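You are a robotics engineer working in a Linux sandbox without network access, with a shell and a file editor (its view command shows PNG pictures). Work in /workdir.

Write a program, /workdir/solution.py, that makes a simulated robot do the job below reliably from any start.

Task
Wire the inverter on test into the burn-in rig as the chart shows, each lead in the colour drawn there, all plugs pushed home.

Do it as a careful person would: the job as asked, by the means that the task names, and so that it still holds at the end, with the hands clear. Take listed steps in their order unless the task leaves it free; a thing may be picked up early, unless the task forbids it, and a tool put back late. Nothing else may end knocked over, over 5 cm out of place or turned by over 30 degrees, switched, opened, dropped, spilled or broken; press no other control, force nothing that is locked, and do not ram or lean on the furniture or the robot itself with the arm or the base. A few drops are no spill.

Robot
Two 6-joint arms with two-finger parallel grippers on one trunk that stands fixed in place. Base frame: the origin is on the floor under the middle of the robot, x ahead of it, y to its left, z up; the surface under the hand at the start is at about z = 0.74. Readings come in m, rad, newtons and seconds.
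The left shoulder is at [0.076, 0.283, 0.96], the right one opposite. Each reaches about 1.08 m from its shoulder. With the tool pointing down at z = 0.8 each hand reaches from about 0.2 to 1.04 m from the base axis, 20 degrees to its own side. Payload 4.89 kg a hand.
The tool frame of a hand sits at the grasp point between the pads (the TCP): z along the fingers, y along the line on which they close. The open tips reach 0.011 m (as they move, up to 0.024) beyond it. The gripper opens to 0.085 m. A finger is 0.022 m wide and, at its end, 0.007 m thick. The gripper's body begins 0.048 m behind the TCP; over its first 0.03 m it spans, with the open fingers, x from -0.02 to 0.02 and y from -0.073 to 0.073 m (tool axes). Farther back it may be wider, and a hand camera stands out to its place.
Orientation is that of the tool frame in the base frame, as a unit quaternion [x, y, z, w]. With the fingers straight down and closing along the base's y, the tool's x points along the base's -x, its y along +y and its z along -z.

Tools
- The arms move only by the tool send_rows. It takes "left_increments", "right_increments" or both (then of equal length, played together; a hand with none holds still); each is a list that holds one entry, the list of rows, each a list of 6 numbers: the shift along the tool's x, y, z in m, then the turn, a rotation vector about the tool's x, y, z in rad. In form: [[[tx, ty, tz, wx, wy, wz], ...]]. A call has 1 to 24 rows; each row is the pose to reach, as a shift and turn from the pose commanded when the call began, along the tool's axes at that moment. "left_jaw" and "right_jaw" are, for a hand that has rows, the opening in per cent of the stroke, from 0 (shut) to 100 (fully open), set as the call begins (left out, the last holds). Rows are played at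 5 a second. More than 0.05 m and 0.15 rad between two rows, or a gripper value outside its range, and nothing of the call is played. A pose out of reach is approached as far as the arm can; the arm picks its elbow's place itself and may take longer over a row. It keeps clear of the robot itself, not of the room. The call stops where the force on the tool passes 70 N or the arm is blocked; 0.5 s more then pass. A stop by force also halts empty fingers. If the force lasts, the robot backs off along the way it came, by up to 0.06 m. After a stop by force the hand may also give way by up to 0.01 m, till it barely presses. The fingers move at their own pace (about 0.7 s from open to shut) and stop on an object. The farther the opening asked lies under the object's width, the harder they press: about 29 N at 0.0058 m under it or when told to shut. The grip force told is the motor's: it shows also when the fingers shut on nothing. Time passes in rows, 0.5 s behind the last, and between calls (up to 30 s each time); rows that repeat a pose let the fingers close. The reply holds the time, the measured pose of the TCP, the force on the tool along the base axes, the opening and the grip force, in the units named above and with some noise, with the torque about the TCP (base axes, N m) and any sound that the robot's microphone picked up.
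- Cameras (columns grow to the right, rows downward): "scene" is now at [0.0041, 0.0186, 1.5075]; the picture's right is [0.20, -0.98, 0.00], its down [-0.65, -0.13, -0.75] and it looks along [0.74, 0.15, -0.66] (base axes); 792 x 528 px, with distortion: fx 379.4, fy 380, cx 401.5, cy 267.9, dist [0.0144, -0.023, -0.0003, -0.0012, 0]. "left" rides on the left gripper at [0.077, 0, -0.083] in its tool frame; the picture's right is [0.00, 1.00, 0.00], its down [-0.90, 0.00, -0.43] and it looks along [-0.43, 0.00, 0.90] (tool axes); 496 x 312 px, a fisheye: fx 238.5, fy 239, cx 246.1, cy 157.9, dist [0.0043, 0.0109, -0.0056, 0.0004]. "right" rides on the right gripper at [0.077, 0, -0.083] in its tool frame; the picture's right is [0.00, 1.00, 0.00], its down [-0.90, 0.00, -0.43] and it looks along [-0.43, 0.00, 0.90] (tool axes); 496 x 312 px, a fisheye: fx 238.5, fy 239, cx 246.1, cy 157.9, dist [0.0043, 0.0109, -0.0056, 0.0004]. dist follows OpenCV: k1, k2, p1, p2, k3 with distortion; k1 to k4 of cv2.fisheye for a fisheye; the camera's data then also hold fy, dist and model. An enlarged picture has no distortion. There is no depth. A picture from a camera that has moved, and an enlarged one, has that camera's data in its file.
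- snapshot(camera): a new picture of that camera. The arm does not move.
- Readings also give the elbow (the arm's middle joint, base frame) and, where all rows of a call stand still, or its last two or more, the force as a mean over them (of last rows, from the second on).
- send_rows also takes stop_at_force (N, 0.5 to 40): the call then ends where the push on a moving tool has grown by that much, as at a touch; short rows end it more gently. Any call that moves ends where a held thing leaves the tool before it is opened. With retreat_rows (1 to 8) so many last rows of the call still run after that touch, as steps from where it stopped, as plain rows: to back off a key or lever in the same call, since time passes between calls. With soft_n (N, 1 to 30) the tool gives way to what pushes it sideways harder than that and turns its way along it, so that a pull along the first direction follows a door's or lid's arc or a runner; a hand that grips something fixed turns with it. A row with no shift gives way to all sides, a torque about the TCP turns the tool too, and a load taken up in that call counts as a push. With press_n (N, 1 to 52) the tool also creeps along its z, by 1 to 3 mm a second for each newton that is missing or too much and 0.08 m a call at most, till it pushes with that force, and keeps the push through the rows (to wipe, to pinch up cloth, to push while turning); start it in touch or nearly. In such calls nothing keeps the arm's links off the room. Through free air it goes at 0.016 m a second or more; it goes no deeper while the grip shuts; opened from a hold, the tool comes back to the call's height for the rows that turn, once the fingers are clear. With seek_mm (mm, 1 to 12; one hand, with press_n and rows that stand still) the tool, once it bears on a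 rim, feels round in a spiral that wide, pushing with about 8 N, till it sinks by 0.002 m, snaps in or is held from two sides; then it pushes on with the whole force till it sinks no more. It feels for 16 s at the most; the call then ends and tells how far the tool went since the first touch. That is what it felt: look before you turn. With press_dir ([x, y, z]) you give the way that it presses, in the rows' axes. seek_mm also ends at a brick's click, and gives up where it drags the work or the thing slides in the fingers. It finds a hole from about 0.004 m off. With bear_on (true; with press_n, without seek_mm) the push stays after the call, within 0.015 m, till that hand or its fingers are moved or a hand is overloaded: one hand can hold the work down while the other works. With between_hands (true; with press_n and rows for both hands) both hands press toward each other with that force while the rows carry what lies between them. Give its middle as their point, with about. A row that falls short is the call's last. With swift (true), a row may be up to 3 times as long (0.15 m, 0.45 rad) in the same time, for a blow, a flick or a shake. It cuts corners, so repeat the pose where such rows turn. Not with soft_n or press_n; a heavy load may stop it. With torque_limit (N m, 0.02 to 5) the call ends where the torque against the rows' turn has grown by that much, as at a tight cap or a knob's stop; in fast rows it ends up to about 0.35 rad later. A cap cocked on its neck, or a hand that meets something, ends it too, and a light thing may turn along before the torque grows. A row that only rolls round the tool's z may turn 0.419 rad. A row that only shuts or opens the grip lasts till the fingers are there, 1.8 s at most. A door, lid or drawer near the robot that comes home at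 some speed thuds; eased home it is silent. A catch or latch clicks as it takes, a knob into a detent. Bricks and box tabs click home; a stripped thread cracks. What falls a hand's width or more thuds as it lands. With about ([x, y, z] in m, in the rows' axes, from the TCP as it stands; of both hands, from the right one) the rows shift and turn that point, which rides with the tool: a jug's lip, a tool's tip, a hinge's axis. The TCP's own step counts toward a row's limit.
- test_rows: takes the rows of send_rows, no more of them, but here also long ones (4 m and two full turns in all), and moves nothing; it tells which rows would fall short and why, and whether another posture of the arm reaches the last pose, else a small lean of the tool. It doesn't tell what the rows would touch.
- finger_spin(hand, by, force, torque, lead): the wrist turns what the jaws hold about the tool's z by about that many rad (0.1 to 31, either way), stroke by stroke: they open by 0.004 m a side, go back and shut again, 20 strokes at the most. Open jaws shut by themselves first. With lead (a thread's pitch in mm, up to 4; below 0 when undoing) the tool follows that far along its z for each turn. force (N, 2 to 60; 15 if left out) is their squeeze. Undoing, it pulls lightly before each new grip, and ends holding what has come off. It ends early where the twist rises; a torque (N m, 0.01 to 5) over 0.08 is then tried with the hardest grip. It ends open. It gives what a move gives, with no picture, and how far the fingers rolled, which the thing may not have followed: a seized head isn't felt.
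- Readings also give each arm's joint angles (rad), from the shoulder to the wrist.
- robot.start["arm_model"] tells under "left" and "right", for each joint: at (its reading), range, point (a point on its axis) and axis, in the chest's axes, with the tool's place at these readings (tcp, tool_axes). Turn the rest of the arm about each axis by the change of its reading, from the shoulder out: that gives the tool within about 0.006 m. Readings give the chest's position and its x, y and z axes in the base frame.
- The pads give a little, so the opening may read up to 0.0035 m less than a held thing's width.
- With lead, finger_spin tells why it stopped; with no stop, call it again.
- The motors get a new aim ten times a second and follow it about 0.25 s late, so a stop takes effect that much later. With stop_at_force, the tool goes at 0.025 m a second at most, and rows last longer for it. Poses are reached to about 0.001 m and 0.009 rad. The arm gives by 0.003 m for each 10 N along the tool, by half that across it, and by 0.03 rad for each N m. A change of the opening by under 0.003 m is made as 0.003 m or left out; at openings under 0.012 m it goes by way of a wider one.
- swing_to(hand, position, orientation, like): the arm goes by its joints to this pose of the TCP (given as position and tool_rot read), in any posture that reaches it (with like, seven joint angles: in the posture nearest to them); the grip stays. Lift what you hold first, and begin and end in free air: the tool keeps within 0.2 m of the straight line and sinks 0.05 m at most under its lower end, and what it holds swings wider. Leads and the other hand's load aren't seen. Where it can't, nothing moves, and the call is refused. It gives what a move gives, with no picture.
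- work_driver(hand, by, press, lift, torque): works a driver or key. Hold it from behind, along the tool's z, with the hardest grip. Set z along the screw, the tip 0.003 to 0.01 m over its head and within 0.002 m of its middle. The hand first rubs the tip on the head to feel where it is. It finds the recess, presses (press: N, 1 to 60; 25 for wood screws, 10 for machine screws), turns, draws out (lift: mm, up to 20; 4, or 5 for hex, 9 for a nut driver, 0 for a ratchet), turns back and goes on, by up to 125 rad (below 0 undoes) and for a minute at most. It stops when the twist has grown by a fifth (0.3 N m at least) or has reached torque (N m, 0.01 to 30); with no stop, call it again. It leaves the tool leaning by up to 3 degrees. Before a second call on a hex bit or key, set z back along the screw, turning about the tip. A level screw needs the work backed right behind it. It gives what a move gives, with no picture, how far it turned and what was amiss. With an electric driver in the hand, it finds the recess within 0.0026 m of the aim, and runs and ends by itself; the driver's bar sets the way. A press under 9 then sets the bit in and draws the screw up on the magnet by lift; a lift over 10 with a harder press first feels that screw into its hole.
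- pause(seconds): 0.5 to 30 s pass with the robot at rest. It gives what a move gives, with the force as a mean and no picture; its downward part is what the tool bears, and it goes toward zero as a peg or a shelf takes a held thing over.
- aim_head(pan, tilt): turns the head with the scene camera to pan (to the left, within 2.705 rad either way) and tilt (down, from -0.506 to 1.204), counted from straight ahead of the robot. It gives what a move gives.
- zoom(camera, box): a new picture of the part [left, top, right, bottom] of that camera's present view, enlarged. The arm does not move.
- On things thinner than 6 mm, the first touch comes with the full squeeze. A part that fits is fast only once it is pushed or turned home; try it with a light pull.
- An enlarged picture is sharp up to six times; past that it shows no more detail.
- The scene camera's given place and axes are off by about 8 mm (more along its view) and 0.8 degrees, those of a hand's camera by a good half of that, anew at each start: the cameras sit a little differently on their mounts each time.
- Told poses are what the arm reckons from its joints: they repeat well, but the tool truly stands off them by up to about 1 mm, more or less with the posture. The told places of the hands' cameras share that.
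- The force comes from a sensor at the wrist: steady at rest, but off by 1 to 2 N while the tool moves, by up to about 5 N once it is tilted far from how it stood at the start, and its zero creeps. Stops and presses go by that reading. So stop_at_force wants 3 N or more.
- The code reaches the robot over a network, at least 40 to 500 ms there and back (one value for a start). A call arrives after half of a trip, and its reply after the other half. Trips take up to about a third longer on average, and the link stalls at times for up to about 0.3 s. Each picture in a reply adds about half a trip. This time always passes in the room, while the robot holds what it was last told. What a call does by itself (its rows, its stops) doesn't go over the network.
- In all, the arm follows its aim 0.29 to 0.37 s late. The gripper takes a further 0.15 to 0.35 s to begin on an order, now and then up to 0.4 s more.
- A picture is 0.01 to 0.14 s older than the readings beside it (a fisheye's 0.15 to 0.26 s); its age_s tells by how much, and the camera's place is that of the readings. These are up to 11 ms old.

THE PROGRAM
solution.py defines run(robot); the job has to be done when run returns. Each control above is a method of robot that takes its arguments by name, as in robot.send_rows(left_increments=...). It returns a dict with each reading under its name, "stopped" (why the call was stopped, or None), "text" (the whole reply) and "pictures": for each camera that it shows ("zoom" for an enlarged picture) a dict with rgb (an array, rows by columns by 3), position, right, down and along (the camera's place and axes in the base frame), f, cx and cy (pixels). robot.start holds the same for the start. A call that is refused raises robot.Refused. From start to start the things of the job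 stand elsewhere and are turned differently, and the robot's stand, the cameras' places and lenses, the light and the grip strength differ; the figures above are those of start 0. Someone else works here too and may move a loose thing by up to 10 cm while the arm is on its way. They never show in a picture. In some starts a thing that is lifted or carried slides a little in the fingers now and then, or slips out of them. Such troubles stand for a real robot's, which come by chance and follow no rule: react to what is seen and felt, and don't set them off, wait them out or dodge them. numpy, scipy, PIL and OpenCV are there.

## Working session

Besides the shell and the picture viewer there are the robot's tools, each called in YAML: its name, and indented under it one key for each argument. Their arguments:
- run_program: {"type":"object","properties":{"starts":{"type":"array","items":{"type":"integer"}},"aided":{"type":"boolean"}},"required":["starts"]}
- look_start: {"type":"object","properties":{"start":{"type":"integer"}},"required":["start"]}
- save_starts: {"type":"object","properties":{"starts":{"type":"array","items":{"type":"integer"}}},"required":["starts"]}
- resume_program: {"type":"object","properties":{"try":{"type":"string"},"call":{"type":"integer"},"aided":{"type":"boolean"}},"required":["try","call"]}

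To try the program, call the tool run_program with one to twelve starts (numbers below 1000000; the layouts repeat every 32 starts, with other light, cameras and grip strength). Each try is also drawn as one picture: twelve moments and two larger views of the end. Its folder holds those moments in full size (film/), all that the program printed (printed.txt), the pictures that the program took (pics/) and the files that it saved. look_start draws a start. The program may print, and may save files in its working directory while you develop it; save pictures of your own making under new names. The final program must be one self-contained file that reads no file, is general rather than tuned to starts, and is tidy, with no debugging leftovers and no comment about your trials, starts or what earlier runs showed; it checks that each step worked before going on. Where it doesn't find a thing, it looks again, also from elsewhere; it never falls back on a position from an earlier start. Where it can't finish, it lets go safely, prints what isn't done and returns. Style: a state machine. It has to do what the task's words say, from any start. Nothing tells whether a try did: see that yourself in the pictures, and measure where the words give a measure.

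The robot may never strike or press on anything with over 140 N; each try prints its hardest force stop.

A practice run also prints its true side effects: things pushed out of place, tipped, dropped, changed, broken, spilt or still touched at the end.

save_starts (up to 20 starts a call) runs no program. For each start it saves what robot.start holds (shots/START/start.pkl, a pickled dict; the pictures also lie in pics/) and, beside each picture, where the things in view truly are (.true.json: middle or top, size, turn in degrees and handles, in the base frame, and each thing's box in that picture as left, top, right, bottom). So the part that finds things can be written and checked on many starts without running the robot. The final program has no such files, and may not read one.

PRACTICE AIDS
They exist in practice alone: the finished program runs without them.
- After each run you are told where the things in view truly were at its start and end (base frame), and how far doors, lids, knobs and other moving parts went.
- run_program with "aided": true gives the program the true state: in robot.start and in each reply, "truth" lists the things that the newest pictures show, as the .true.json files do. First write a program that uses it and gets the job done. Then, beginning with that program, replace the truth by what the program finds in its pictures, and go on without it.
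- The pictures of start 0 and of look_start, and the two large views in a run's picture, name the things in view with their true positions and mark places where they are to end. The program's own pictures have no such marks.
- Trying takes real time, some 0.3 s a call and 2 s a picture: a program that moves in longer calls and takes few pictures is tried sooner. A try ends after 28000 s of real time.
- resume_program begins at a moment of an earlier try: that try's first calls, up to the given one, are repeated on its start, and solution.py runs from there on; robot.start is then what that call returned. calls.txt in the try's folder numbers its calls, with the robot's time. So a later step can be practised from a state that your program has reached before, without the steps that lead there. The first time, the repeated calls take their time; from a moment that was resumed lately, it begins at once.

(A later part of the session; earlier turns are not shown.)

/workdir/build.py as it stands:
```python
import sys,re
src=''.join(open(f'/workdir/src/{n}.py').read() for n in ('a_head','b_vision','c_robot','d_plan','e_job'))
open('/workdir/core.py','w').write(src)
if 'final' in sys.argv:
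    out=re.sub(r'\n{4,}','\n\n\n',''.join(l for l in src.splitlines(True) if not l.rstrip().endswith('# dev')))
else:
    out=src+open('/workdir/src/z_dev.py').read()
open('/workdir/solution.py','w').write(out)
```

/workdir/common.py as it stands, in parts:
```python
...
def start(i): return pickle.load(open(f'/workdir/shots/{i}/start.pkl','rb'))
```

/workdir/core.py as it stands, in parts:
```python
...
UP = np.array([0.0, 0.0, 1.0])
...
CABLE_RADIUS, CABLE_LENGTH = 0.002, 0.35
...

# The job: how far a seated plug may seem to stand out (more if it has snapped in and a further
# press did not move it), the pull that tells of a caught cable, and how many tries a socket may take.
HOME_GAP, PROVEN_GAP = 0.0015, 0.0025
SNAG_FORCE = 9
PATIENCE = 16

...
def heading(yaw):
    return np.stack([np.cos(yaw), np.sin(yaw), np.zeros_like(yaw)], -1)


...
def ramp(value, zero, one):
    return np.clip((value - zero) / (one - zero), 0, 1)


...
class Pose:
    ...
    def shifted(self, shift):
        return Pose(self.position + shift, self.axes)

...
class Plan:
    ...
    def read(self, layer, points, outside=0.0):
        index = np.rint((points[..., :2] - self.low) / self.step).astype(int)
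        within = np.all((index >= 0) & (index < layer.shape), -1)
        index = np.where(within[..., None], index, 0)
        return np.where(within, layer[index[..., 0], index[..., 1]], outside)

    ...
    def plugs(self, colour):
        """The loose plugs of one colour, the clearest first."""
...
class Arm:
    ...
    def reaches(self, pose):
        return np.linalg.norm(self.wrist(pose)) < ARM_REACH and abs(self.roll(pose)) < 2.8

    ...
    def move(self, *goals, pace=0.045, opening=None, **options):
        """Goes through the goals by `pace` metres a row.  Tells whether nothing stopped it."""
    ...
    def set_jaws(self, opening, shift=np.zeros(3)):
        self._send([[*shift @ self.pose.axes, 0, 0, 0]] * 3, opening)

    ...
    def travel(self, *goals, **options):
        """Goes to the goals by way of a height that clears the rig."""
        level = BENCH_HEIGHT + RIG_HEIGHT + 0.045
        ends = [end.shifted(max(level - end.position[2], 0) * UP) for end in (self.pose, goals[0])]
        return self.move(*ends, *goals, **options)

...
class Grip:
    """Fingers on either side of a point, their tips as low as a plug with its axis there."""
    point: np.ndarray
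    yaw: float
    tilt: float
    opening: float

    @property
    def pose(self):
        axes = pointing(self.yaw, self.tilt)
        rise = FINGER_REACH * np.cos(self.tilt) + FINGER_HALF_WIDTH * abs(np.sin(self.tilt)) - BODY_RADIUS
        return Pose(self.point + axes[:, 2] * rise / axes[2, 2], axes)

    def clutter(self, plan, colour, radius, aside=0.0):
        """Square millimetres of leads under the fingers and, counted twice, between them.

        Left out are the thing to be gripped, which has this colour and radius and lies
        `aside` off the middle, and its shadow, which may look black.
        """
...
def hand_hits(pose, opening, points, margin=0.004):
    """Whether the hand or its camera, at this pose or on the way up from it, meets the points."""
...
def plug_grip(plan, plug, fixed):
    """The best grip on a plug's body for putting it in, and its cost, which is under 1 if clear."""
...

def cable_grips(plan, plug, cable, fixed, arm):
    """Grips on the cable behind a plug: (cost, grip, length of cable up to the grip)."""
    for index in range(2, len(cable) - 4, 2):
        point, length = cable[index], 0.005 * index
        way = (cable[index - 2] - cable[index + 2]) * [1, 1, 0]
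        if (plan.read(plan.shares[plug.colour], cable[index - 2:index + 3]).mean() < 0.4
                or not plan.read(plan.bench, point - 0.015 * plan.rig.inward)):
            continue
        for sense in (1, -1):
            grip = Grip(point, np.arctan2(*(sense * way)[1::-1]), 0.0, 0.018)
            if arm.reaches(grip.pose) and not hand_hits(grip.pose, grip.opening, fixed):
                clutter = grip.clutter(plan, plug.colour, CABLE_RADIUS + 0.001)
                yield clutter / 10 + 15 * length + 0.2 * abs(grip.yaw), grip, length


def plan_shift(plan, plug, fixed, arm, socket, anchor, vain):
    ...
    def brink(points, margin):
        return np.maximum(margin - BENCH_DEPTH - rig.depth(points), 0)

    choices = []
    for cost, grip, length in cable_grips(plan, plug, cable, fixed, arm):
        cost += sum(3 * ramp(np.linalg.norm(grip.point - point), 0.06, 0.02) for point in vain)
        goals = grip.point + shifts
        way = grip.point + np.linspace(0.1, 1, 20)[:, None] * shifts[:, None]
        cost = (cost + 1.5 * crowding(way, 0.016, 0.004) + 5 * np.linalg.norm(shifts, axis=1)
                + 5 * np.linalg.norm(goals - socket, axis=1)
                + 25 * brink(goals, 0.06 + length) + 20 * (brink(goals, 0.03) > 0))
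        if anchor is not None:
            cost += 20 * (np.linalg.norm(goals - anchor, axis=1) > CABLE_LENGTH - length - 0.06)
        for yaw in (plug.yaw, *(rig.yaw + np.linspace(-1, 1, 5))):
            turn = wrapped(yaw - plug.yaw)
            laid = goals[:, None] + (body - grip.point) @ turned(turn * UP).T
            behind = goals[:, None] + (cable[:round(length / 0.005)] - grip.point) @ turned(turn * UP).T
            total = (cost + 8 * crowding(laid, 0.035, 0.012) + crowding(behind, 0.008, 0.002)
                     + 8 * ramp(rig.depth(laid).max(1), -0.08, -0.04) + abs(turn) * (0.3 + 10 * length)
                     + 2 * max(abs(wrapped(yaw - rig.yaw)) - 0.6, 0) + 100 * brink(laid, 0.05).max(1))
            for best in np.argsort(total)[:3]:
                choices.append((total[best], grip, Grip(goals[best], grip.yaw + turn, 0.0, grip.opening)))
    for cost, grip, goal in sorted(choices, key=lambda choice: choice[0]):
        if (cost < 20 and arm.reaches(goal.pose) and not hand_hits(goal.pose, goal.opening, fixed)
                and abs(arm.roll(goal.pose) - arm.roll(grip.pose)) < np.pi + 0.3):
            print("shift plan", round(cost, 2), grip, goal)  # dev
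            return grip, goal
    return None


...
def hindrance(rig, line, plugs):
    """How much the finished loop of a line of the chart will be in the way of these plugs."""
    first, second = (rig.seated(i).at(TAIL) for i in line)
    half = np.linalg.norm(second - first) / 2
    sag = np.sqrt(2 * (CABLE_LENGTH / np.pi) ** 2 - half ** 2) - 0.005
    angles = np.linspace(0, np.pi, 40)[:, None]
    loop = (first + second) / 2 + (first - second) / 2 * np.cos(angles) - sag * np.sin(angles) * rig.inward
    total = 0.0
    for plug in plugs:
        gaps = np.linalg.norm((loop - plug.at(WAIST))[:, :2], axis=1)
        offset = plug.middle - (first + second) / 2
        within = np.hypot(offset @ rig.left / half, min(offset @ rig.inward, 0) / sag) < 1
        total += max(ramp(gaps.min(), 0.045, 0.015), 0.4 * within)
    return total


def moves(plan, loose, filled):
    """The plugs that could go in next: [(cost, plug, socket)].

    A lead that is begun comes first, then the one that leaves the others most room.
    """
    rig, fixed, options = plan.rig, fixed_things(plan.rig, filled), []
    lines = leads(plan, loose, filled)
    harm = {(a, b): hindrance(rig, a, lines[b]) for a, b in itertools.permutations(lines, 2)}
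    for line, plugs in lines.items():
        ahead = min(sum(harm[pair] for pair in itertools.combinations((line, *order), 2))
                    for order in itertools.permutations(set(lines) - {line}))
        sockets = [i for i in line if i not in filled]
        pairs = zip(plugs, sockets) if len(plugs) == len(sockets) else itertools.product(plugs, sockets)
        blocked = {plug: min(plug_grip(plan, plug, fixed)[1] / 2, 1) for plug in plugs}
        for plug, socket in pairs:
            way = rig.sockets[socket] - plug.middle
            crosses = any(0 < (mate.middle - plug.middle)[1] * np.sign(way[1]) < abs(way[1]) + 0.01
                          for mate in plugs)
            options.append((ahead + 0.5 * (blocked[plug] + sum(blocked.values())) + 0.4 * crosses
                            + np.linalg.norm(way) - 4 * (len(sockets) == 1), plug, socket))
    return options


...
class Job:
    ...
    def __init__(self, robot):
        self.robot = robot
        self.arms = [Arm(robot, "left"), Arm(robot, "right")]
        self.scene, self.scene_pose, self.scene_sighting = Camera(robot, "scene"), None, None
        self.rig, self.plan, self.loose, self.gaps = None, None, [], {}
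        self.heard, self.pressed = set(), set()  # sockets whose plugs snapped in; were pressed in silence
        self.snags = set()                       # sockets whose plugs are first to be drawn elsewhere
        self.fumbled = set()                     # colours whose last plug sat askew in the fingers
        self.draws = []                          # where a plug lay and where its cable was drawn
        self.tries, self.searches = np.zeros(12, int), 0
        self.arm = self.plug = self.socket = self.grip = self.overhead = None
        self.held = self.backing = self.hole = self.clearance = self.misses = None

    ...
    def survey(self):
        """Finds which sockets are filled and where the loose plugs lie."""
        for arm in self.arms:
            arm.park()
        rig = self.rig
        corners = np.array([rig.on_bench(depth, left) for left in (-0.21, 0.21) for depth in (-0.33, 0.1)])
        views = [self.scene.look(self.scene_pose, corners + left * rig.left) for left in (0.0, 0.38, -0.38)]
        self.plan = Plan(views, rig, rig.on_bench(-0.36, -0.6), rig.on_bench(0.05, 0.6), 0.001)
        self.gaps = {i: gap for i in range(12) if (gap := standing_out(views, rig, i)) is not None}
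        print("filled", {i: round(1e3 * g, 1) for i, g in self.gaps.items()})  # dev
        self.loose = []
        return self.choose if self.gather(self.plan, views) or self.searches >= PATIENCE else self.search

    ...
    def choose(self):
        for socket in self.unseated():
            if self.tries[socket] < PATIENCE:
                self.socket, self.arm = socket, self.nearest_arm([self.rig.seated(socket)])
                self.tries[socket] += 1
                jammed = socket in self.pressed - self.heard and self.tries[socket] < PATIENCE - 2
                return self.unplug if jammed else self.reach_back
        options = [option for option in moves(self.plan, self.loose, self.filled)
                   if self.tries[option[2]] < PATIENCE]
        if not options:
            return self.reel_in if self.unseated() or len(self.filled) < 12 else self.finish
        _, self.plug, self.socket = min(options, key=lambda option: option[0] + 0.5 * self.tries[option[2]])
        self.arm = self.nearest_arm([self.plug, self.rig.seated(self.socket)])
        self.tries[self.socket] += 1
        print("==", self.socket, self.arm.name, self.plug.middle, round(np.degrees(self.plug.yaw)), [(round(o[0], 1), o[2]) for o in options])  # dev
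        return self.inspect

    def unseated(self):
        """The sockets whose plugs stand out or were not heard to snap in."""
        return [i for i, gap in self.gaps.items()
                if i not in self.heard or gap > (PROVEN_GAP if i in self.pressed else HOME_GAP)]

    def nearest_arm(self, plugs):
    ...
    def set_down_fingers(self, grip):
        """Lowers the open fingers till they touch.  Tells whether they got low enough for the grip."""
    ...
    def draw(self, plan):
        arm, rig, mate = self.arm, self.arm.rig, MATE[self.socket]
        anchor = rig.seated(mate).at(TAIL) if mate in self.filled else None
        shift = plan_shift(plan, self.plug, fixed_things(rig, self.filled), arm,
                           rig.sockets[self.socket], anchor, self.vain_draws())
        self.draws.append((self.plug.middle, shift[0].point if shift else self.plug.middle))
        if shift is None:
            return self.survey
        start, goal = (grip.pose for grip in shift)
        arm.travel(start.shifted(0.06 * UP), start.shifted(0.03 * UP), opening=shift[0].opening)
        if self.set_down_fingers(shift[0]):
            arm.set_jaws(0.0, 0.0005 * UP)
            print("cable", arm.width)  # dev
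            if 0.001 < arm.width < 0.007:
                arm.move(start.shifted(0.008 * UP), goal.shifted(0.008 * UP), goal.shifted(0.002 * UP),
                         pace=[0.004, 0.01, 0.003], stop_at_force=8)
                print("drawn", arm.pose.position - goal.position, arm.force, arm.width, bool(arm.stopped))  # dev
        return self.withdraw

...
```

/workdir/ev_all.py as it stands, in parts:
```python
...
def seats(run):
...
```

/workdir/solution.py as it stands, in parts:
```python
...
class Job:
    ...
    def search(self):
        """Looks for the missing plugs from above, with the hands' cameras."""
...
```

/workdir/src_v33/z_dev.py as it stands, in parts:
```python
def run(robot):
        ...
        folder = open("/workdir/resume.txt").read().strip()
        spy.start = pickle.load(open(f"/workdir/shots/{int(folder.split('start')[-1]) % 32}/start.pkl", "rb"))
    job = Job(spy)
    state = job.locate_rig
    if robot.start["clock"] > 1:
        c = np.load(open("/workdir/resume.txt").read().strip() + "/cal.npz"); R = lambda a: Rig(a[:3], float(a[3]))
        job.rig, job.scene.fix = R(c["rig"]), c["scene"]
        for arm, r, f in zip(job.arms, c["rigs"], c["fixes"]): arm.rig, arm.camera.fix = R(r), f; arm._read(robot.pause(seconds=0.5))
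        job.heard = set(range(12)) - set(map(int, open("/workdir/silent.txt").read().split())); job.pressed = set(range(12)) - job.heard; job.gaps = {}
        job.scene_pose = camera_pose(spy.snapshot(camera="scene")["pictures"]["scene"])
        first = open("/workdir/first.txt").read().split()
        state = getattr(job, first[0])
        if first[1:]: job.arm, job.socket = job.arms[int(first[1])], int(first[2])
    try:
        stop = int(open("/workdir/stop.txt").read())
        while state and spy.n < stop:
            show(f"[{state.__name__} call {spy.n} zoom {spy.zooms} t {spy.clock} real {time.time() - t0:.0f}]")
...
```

```bash
cd /workdir && python - <<'E'
def edit(p,pairs):
    s=open(p).read()
    for a,b in pairs:
        assert s.count(a)==1,(p,a,s.count(a)); s=s.replace(a,b)
    open(p,'w').write(s)
edit('src/d_plan.py',[
('''    """Fingers on either side of a point, their tips as low as a plug with its axis there."""
    point: np.ndarray
    yaw: float
    tilt: float
    opening: float
''','''    """Fingers on either side of a point, their tips as low as a plug with its axis there.

    With an `entry` they come down shut at that place, and part the cables as they open.
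    """
    point: np.ndarray
    yaw: float
    tilt: float
    opening: float
    entry: "Grip" = None
'''),
('''def cable_grips(plan, plug, cable, fixed, arm):''','''def cable_grip(plan, colour, point, yaw):
    """The grip on a cable at this point, parting the others if that helps, and its clutter."""
    best = Grip(point, yaw, 0.0, 0.018)
    least = direct = best.clutter(plan, colour, CABLE_RADIUS + 0.001)
    for aside in (0, -0.004, 0.004, -0.007, 0.007):
        entry = Grip(point - aside * heading(yaw + np.pi / 2), yaw, 0.0, 0.0)
        clutter = entry.clutter(plan, colour, CABLE_RADIUS + 0.001, aside) + 0.3 * direct + 10 + 1e3 * abs(aside)
        if clutter < least:
            best.entry, least = entry, clutter
    return best, least


def cable_grips(plan, plug, cable, fixed, arm):'''),
('''            grip = Grip(point, np.arctan2(*(sense * way)[1::-1]), 0.0, 0.018)
            if arm.reaches(grip.pose) and not hand_hits(grip.pose, grip.opening, fixed):
                clutter = grip.clutter(plan, plug.colour, CABLE_RADIUS + 0.001)
                yield''','''            grip, clutter = cable_grip(plan, plug.colour, point, np.arctan2(*(sense * way)[1::-1]))
            if arm.reaches(grip.pose) and not any(hand_hits(stage.pose, stage.opening, fixed)
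                                                  for stage in (grip.entry, grip) if stage):
                yield'''),
('''                + 5 * np.linalg.norm(goals - socket, axis=1)
                + 25 * brink(goals, 0.06 + length) + 20 * (brink(goals, 0.03) > 0))
        if anchor is not None:
            cost += 20 * (np.linalg.norm(goals - anchor, axis=1) > CABLE_LENGTH - length - 0.06)
''','''                + 5 * np.linalg.norm(goals - socket, axis=1) + 25 * brink(goals, 0.06 + length))
        cost[brink(goals, 0.03) > 0] = np.inf
        if anchor is not None:
            cost[np.linalg.norm(goals - anchor, axis=1) > CABLE_LENGTH - length - 0.06] = np.inf
'''),
("if (cost < 20 and arm.reaches","if (cost < np.inf and arm.reaches"),
('''    """How much the finished loop of a line of the chart will be in the way of these plugs."""''',
 '''    """How much a finished line of the chart, its loop and its seated ends, will hinder these plugs."""'''),
('''        total += max(ramp(gaps.min(), 0.045, 0.015), 0.4 * within)
''','''        total += max(ramp(gaps.min(), 0.045, 0.015), 0.4 * within)
        total += 1.5 * ramp(min(gaps[0], gaps[-1]), 0.06, 0.03)
'''),
('''    A lead that is begun comes first, then the one that leaves the others most room.
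''','''    A lead that is begun comes first, then the one that leaves the others most room.  A plug
    under loose leads can wait for them to go; one that the rig hems in only gets worse off.
'''),
('''        blocked = {plug: min(plug_grip(plan, plug, fixed)[1] / 2, 1) for plug in plugs}
''','''        grips = {plug: plug_grip(plan, plug, fixed) for plug in plugs}
        blocked = {plug: min(cost / 2, 1) if grip else -0.6 for plug, (grip, cost) in grips.items()}
'''),
('''            crosses = any(0 < (mate.middle - plug.middle)[1] * np.sign(way[1]) < abs(way[1]) + 0.01
                          for mate in plugs)
''','''            crosses = blocked[plug] >= 0 and any(
                0 < (mate.middle - plug.middle)[1] * np.sign(way[1]) < abs(way[1]) + 0.01 for mate in plugs)
'''),
])
edit('src/a_head.py',[
('''# The job: how far a seated plug may seem to stand out (more if it has snapped in and a further
# press did not move it), the pull that tells of a caught cable, and how many tries a socket may take.
HOME_GAP, PROVEN_GAP = 0.0015, 0.0025
''','''# The job: how far a seated plug may seem to stand out (more if it has snapped in and a further
# press did not move it) and to creep out later, the pull that tells of a caught cable, and how
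# many tries a socket may take.
HOME_GAP, PROVEN_GAP, CREEP = 0.0015, 0.0025, 0.0006
''')])
edit('src/e_job.py',[
('''        self.snags = set()   ''','''        self.seats = {}                          # each plug's gap as first seen after it was pushed
        self.snags = set()   '''),
('''        print("filled", {i''','''        self.seats = {i: self.seats.get(i, max(gap, 0)) for i, gap in self.gaps.items()}
        print("filled", {i'''),
('''        """The sockets whose plugs stand out or were not heard to snap in."""
        return [i for i, gap in self.gaps.items()
                if i not in self.heard or gap > (PROVEN_GAP if i in self.pressed else HOME_GAP)]
''','''        """The sockets whose plugs were not heard to snap in, stand out, or have crept out since."""
        return [i for i, gap in self.gaps.items()
                if i not in self.heard or gap > (PROVEN_GAP if i in self.pressed else HOME_GAP)
                or gap > self.seats.get(i, gap) + CREEP]
'''),
('''                jammed = socket in self.pressed''','''                del self.seats[socket]
                jammed = socket in self.pressed'''),
('''        start, goal = (grip.pose for grip in shift)
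        arm.travel(start.shifted(0.06 * UP), start.shifted(0.03 * UP), opening=shift[0].opening)
        if self.set_down_fingers(shift[0]):
            arm.set_jaws(0.0, 0.0005 * UP)
            print("cable", arm.width)  # dev
            if 0.001 < arm.width < 0.007:
                arm.move(start.shifted(0.008 * UP), goal.shifted(0.008 * UP), goal.shifted(0.002 * UP),
                         pace=[0.004, 0.01, 0.003], stop_at_force=8)
''','''        grip, goal = shift[0], shift[1].pose
        entry = grip.entry or grip
        arm.travel(entry.pose.shifted(0.06 * UP), entry.pose.shifted(0.03 * UP), opening=entry.opening)
        if grip.entry:
            arm.move(entry.pose.shifted(0.008 * UP), pace=0.005, stop_at_force=4)
            arm.set_jaws(grip.opening)
        if self.set_down_fingers(grip):
            arm.set_jaws(0.0, 0.0005 * UP)
            print("cable", arm.width)  # dev
            if 0.001 < arm.width < 0.007:
                arm.move(grip.pose.shifted(0.008 * UP), goal.shifted(0.008 * UP), goal.shifted(0.002 * UP),
                         pace=[0.004, 0.01, 0.003], stop_at_force=8)
'''),
])
E
python build.py; awk 'length>110 && !/# dev/{print FILENAME": "FNR": "$0}' core.py; python dr.py | cut -c1-420
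```

```text
core.py: 922:         clutter = entry.clutter(plan, colour, CABLE_RADIUS + 0.001, aside) + 0.3 * direct + 10 + 1e3 * abs(aside)
shift plan 6.37 Grip(point=array([ 0.7009, -0.0102,  0.747 ]), yaw=np.float64(0.558576236935692), tilt=0.0, opening=0.018, entry=Grip(point=array([ 0.6987, -0.0068,  0.747 ]), yaw=np.float64(0.558576236935692), tilt=0.0, opening=0.0, entry=None)) Grip(point=array([ 0.6409, -0.0002,  0.747 ]), yaw=np.float64(0.519200900358841), tilt=0.0, opening=0.018, entry=None)
390 [0.7419 0.0147 0.747 ] 30.571657424895324 0 [(4.51, 0.02, 0.56), (5.07, 0.03, 0.51), (5.45, 0.04, 0.46), (5.48, 0.05, 0.43), (5.47, 0.06, 0.38), (5.94, 0.06, -2.76), (5.19, 0.07, 0.36), (5.68, 0.07, -2.78), (4.82, 0.08, 0.51), (5.25, 0.08, -2.63), (5.01, 0.09, 0.72), (5.35, 0.09, -2.42), (5.13, 0.1, 0.85), (5.42, 0.1, -2.29), (6.11, 0.11, 1.06), (6.32, 0.11, -2.08), (6.96, 0.12, 1.25), (7.09, 0.12, -1.89)]
shift plan 9.46 Grip(point=array([ 0.7079, -0.0049,  0.747 ]), yaw=np.float64(0.5570210133178348), tilt=0.0, opening=0.018, entry=Grip(point=array([ 0.7058, -0.0015,  0.747 ]), yaw=np.float64(0.5570210133178348), tilt=0.0, opening=0.0, entry=None)) Grip(point=array([0.6479, 0.0051, 0.747 ]), yaw=np.float64(0.4941948206481708), tilt=0.0, opening=0.018, entry=None)
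410 [0.7401 0.0152 0.747 ] 31.91529250498216 1 [(4.62, 0.01, 0.56), (5.17, 0.02, 0.56), (5.49, 0.03, 0.51), (5.69, 0.04, 0.46), (5.84, 0.05, 0.43), (5.62, 0.06, 0.38), (6.09, 0.06, -2.76), (5.4, 0.07, 0.38), (5.87, 0.07, -2.76), (5.12, 0.08, 0.51), (5.55, 0.08, -2.63), (4.89, 0.09, 0.68), (5.24, 0.09, -2.46), (5.35, 0.1, 0.83), (5.64, 0.1, -2.31), (6.32, 0.11, 1.07), (6.52, 0.11, -2.07), (7.0, 0.12, 1.28), (7.11, 0.1
shift plan 10.16 Grip(point=array([ 0.6562, -0.0326,  0.747 ]), yaw=np.float64(0.3713080227517161), tilt=0.0, opening=0.018, entry=Grip(point=array([ 0.6547, -0.0289,  0.747 ]), yaw=np.float64(0.3713080227517161), tilt=0.0, opening=0.0, entry=None)) Grip(point=array([ 0.5962, -0.0626,  0.747 ]), yaw=np.float64(0.8192049048613352), tilt=0.0, opening=0.018, entry=None)
429 [0.7424 0.0134 0.747 ] 31.30090557672606 2 [(5.17, 0.02, 0.55), (5.88, 0.03, 0.5), (5.78, 0.04, 0.45), (5.65, 0.05, 0.42), (5.61, 0.06, 0.37), (6.09, 0.06, -2.77), (5.04, 0.07, 0.37), (5.52, 0.07, -2.77), (4.88, 0.08, 0.47), (5.32, 0.08, -2.67), (4.88, 0.09, 0.66), (5.25, 0.09, -2.49), (5.14, 0.1, 0.88), (5.41, 0.1, -2.27), (5.97, 0.11, 1.1), (6.16, 0.11, -2.05), (7.07, 0.12, 1.21), (7.22, 0.12, -1.94)]
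shift plan 13.31 Grip(point=array([ 0.7028, -0.0091,  0.747 ]), yaw=np.float64(0.5203359828926997), tilt=0.0, opening=0.018, entry=Grip(point=array([ 0.6993, -0.003 ,  0.747 ]), yaw=np.float64(0.5203359828926997), tilt=0.0, opening=0.0, entry=None)) Grip(point=array([ 0.5928, -0.0091,  0.747 ]), yaw=np.float64(0.5203359828926997), tilt=0.0, opening=0.018, entry=None)
447 [0.7441 0.0152 0.747 ] 29.812709450653497 3 [(5.16, 0.02, 0.52), (6.24, 0.03, 0.5), (7.14, 0.04, 0.45), (6.73, 0.05, 0.4), (6.16, 0.06, 0.4), (6.63, 0.06, -2.75), (5.74, 0.07, 0.42), (6.2, 0.07, -2.72), (5.32, 0.08, 0.53), (5.73, 0.08, -2.62), (5.5, 0.09, 0.71), (5.85, 0.09, -2.43), (6.09, 0.1, 0.84), (6.38, 0.1, -2.3), (6.82, 0.11, 0.99), (7.05, 0.11, -2.15), (11.6, 0.12, 1.23), (11.73, 0.12, -1.92)]
shift plan 14.27 Grip(point=array([ 0.6356, -0.0492,  0.747 ]), yaw=np.float64(0.8440675901464088), tilt=0.0, opening=0.018, entry=Grip(point=array([ 0.6326, -0.0465,  0.747 ]), yaw=np.float64(0.8440675901464088), tilt=0.0, opening=0.0, entry=None)) Grip(point=array([ 0.5756, -0.1392,  0.747 ]), yaw=np.float64(0.8440675901464088), tilt=0.0, opening=0.018, entry=None)
466 [0.745  0.0161 0.747 ] 33.75543745647557 4 [(6.25, 0.02, 0.54), (6.56, 0.03, 0.51), (11.24, 0.04, 0.49), (9.08, 0.05, 0.44), (7.17, 0.06, 0.44), (6.63, 0.07, 0.41), (7.1, 0.07, -2.73), (5.76, 0.08, 0.5), (6.19, 0.08, -2.64), (5.52, 0.09, 0.66), (5.89, 0.09, -2.48), (5.97, 0.1, 0.84), (6.26, 0.1, -2.3), (9.51, 0.11, 1.03), (9.72, 0.11, -2.11), (17.56, 0.12, 1.19), (17.71, 0.12, -1.95)]
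shift plan 16.75 Grip(point=array([ 0.6651, -0.0469,  0.747 ]), yaw=np.float64(0.49904265096193456), tilt=0.0, opening=0.018, entry=Grip(point=array([ 0.667 , -0.0504,  0.747 ]), yaw=np.float64(0.49904265096193456), tilt=0.0, opening=0.0, entry=None)) Grip(point=array([ 0.5951, -0.1169,  0.747 ]), yaw=np.float64(0.19424801287092985), tilt=0.0, opening=0.018, entry=None)
485 [0.7381 0.0175 0.747 ] 45.7790632029666 5 [(5.61, 0.04, 0.67), (5.2, 0.05, 0.6), (4.87, 0.06, 0.55), (5.13, 0.07, 0.5), (5.56, 0.07, -2.64), (5.47, 0.08, 0.57), (5.87, 0.08, -2.57), (5.64, 0.09, 0.67), (6.0, 0.09, -2.47), (5.94, 0.1, 0.83), (6.23, 0.1, -2.31), (5.89, 0.11, 0.99), (6.12, 0.11, -2.15), (5.98, 0.12, 1.02), (6.2, 0.12, -2.12)]
```

```bash
cd /workdir && python - <<'E'
p='src/d_plan.py'; s=open(p).read()
a='''    least = direct = best.clutter(plan, colour, CABLE_RADIUS + 0.001)
    for aside in (0, -0.004, 0.004, -0.007, 0.007):
        entry = Grip(point - aside * heading(yaw + np.pi / 2), yaw, 0.0, 0.0)
        clutter = entry.clutter(plan, colour, CABLE_RADIUS + 0.001, aside) + 0.3 * direct + 10 + 1e3 * abs(aside)
'''
b='''    least = direct = best.clutter(plan, colour, radius)
    for aside in (0, -0.004, 0.004, -0.007, 0.007):
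        entry = Grip(point - aside * heading(yaw + np.pi / 2), yaw, 0.0, 0.0)
        clutter = entry.clutter(plan, colour, radius, aside) + 0.3 * direct + 10 + 1000 * abs(aside)
'''
assert a in s
s=s.replace(a,b).replace("    best = Grip(point, yaw, 0.0, 0.018)\n","    best, radius = Grip(point, yaw, 0.0, 0.018), CABLE_RADIUS + 0.001\n")
open(p,'w').write(s)
E
echo /workdir/runs/033_start123 > resume.txt; echo 200 > stop.txt; python build.py; ls shots | tr '\n' ' '
```

```text
0 1 10 11 12 13 14 15 16 17 18 19 2 20 21 22 23 24 25 26 27 28 29 3 30 31 4 5 6 7 8 9 
```

resume_program:
  try: "033_start123"
  call: 334

```text
start 123: the program ran to its end; ended at 1183 s after 136 calls; force stops 0; side effects: none; picture: runs/034_start123/film.png
truly, at the start (base frame, m): red test lead middle [0.613, 0.361, 0.743]; red banana plug middle [0.727, 0.374, 0.746], turned -100.0 degrees; red banana plug middle [0.717, 0.311, 0.746], turned -100.0 degrees; black test lead middle [0.566, 0.226, 0.743]; black banana plug middle [0.676, 0.258, 0.746], turned -90.0 degrees; black banana plug middle [0.676, 0.194, 0.746], turned -90.0 degrees; red test lead middle [0.601, 0.071, 0.743]; red banana plug middle [0.685, 0.15, 0.746], turned -63.0 degrees; red banana plug middle [0.714, 0.093, 0.746], turned -63.0 degrees; brown test lead middle [0.583, -0.201, 0.743]; brown banana plug middle [0.663, -0.119, 0.746], turned -60.0 degrees; brown banana plug middle [0.694, -0.174, 0.746], turned -60.0 degrees; blue test lead middle [0.632, -0.029, 0.743]; blue banana plug middle [0.737, 0.017, 0.746], turned -83.0 degrees; blue banana plug middle [0.745, -0.047, 0.746], turned -83.0 degrees; green test lead middle [0.554, -0.274, 0.744]
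truly, at the end (base frame, m): red test lead middle [0.666, 0.304, 0.761]; red banana plug middle [0.771, 0.374, 0.782], turned -90.0 degrees; red banana plug middle [0.771, 0.233, 0.782], turned -90.0 degrees; black test lead middle [0.674, 0.218, 0.764]; black banana plug middle [0.771, 0.324, 0.782], turned -90.0 degrees; black banana plug middle [0.771, 0.111, 0.782], turned -90.0 degrees; red test lead middle [0.665, 0.124, 0.761]; red banana plug middle [0.771, 0.185, 0.782], turned -90.0 degrees; red banana plug middle [0.771, 0.065, 0.782], turned -90.0 degrees; brown test lead middle [0.673, -0.097, 0.757]; brown banana plug middle [0.771, -0.001, 0.782], turned -90.0 degrees; brown banana plug middle [0.771, -0.171, 0.782], turned -90.0 degrees; blue test lead middle [0.67, -0.125, 0.761]; blue banana plug middle [0.771, -0.047, 0.782], turned -90.0 degrees; blue banana plug middle [0.771, -0.221, 0.782], turned -90.0 degrees; green test lead middle [0.669, -0.189, 0.761]
7 841.2 inverter N: no room to grip the plug, drawing it clear
90 1066.5 ammeter IN: no room to grip the plug, drawing it clear
134 1182.8 All six leads are in.
gaps [-0.2, -0.3, 0.0, -0.1, -0.0, 0.2, 0.3, 0.7, 0.2, 0.2, -0.3, 0.0] real 370
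```

```bash
cd /workdir && sed -i 's/job.gaps = {}$/job.gaps = {}; job.seats = eval(open("\/workdir\/seats.txt").read())/' src/z_dev.py && echo "{6: 0.0004}" > seats.txt; echo 260 > stop.txt; python build.py; grep -c seats.txt solution.py
```

```text
1
```

resume_program:
  try: "033_start123"
  call: 423

```text
start 123: the program ran to its end; ended at 1596 s after 154 calls; force stops 0; side effects: none; picture: runs/035_start123/film.png
truly, at the start (base frame, m): red test lead middle [0.613, 0.361, 0.743]; red banana plug middle [0.727, 0.374, 0.746], turned -100.0 degrees; red banana plug middle [0.717, 0.311, 0.746], turned -100.0 degrees; black test lead middle [0.566, 0.226, 0.743]; black banana plug middle [0.676, 0.258, 0.746], turned -90.0 degrees; black banana plug middle [0.676, 0.194, 0.746], turned -90.0 degrees; red test lead middle [0.601, 0.071, 0.743]; red banana plug middle [0.685, 0.15, 0.746], turned -63.0 degrees; red banana plug middle [0.714, 0.093, 0.746], turned -63.0 degrees; brown test lead middle [0.583, -0.201, 0.743]; brown banana plug middle [0.663, -0.119, 0.746], turned -60.0 degrees; brown banana plug middle [0.694, -0.174, 0.746], turned -60.0 degrees; blue test lead middle [0.632, -0.029, 0.743]; blue banana plug middle [0.737, 0.017, 0.746], turned -83.0 degrees; blue banana plug middle [0.745, -0.047, 0.746], turned -83.0 degrees; green test lead middle [0.554, -0.274, 0.744]
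truly, at the end (base frame, m): red test lead middle [0.666, 0.304, 0.761]; red banana plug middle [0.771, 0.374, 0.782], turned -90.0 degrees; red banana plug middle [0.771, 0.233, 0.782], turned -90.0 degrees; black test lead middle [0.674, 0.218, 0.763]; black banana plug middle [0.771, 0.324, 0.782], turned -90.0 degrees; black banana plug middle [0.771, 0.111, 0.782], turned -90.0 degrees; red test lead middle [0.665, 0.124, 0.761]; red banana plug middle [0.771, 0.185, 0.782], turned -90.0 degrees; red banana plug middle [0.771, 0.065, 0.782], turned -90.0 degrees; brown test lead middle [0.669, -0.081, 0.76]; brown banana plug middle [0.771, -0.001, 0.782], turned -90.0 degrees; brown banana plug middle [0.771, -0.171, 0.782], turned -91.0 degrees; blue test lead middle [0.669, -0.131, 0.762]; blue banana plug middle [0.771, -0.047, 0.782], turned -90.0 degrees; blue banana plug middle [0.771, -0.221, 0.782], turned -90.0 degrees; green test lead middle [0.669, -0.183, 0.761]
4 0 inverter L: the plug is not quite home
28 1254.4 inverter N: no room to grip the plug, drawing it clear
108 1479.4 ammeter IN: no room to grip the plug, drawing it clear
152 1595.0 All six leads are in.
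gaps [-0.3, -0.3, -0.3, -0.2, -0.2, 0.0, 0.4, -0.3, 0.0, 0.1, -0.2, 0.0] real 380
```

```bash
cd /workdir && head -48 runs/035_start123/log.txt | cut -c1-200; echo "{}" > seats.txt; echo 5000 > stop.txt; python build.py final && cp solution.py final_e.py && rm -rf src_v36 && cp -r src src_v36; cat > lint.py <<'E'
import ast,re,builtins,symtable
from collections import Counter
s=open('/workdir/solution.py').read(); t=ast.parse(s)
c=Counter(re.findall(r'[A-Za-z_]\w*',s))
for k,l in enumerate(s.splitlines(),1):
    if len(l)>110 or re.search(r'# dev|open\(|np\.load|pickle|truth|\s+$',l): print('line',k,l)
for n in ast.walk(t):
    if isinstance(n,(ast.FunctionDef,ast.ClassDef)) and c[n.name]<2: print('unused',n.name)
    if isinstance(n,ast.FunctionDef):
        st={x.id for x in ast.walk(n) if isinstance(x,ast.Name) and isinstance(x.ctx,ast.Store)}|{a.arg for a in n.args.args}
        ld={x.id for x in ast.walk(n) if isinstance(x,ast.Name) and isinstance(x.ctx,ast.Load)}
        if st-ld-{'_','self'}: print(n.name,'unused locals',st-ld-{'_','self'})
for n in t.body:
    if isinstance(n,ast.Assign):
        for x in ast.walk(n):
            if isinstance(x,ast.Name) and isinstance(x.ctx,ast.Store) and c[x.id]<2: print('unused const',x.id)
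g=set(dir(builtins)); top=symtable.symtable(s,'s','exec'); g|={x.get_name() for x in top.get_symbols() if x.is_assigned() or x.is_imported() or x.is_namespace()}
def walk(tb):
    for x in tb.get_symbols():
        if x.is_global() and x.is_referenced() and x.get_name() not in g: print('undefined',tb.get_name(),x.get_name())
    for ch in tb.get_children(): walk(ch)
walk(top); print('lint done',len(s.splitlines()))
E
python lint.py
```

```text
[survey call 1 zoom 0 t 0 real 2]
filled {1: -0.3, 3: -0.1, 4: -0.2, 5: 0.1, 6: 1.3, 8: 0.0, 9: 0.1, 10: -0.3, 11: 0.2}
[choose call 4 zoom 3 t 0 real 6]
[reach_back call 4 zoom 3 t 0 real 6]
inverter L: the plug is not quite home
[press_home call 5 zoom 3 t 1187.9 real 10]
relief 0.0077
   drive [-0.3 -0.3 -0.6] [-8.5 -1.5 -0.2] 0.0077 False
   drive [ 0.1 -0.1 -0.5] [-15.2  -1.5   0.3] 0.0077 False
   drive [ 0.7  0.1 -0.1] [-22.3  -2.9  -0.4] 0.0077 False
   drive [ 0.7 -0.  -0. ] [-30.8  -2.4   0.8] 0.0077 False
   drive [ 1.1 -0.2 -0. ] [-38.1  -3.2   0.1] 0.0077 False
   drive [ 1.3 -0.3 -0.2] [-44.   -1.9   0.8] 0.0077 False
   drive [ 1.6 -0.5 -0.1] [-53.   -3.3   0.4] 0.0077 False
[let_go call 16 zoom 3 t 1205.5 real 29]
[withdraw call 18 zoom 3 t 1209.4 real 32]
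[survey call 22 zoom 3 t 1246.3 real 52]
filled {1: -0.2, 3: -0.1, 4: -0.2, 5: 0.2, 6: -0.3, 8: 0.1, 9: 0.1, 10: -0.2, 11: 0.1}
   loose blue [(([0.737, 0.019]), 46, 0.98), (([ 0.626, -0.074]), 70, 0.22)]
[choose call 25 zoom 6 t 1246.3 real 56]
== 7 right [0.7374 0.0194 0.7462] 46 [(1.6, 0), (1.6, 2), (-4.5, 7)]
[inspect call 25 zoom 6 t 1246.3 real 56]
inspect [0.7375 0.0209 0.7455] None inf backing 0.0
[draw_clear call 28 zoom 7 t 1254.4 real 61]
inverter N: no room to grip the plug, drawing it clear
shift plan 7.99 Grip(point=([ 0.6824, -0.0369,  0.747 ]), yaw=0.6525, tilt=0.0, opening=0.018, entry=Grip(point=([ 0.6849, -0.0401,  0.747 ]), yaw=0.6525, tilt=0.0, opening=0.0, entry=None)) Grip(poin
touch [ 0.0003  0.0002 -0.0006] True
cable 0.0035
drawn [ 0.0028 -0.0003  0.0038] [7.2 1.6 2.1] 0.0032 False
[withdraw call 38 zoom 8 t 1280.8 real 99]
[survey call 42 zoom 8 t 1322.7 real 146]
filled {1: -0.2, 3: -0.1, 4: -0.2, 5: 0.1, 6: 0.5, 8: 0.2, 9: 0.1, 10: -0.2, 11: 0.1}
[choose call 45 zoom 11 t 1322.7 real 150]
== 7 right [0.5781 0.0073 0.7463] 98 [(1.6, 0), (1.6, 2), (-2.8, 7)]
[inspect call 45 zoom 11 t 1322.7 real 150]
inspect [0.5771 0.0081 0.7455] Grip(point=([ 0.5783, -0.0008,  0.7455]), yaw=1.7090, tilt=0.25, opening=0.022, entry=None) 0.0 backing 0.0
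[grasp call 48 zoom 12 t 1331.0 real 155]
lying [(0.0, -0.2, 0.6), (-0.05, 0.4, 0.48)]
touch [ 0.0005 -0.0003  0.0007] True
[carry call 53 zoom 13 t 1342.4 real 162]
[aim call 56 zoom 13 t 1354.6 real 182]
held [0.1 1.1 0.1] [0.002 0.007] 0.94 | slid [-0.   1.1  0.2] [0.002 0.007] 0.94
[enter call 58 zoom 14 t 1355.8 real 184]
enter 0.0077 [-4.7 -0.3 -0.6] False
[push call 61 zoom 14 t 1361.9 real 192]
   drive [ 2.6 -0.3 -0. ] [-7.7 -1.7 -0.6] 0.0122 False
   drive [3.5 0.1 0.1] [-11.7  -1.1  -0.2] 0.0122 False
   drive [ 4.7 -0.1  0.2] [-16.6   0.4  -1. ] 0.0122 False
lint done 1564
```

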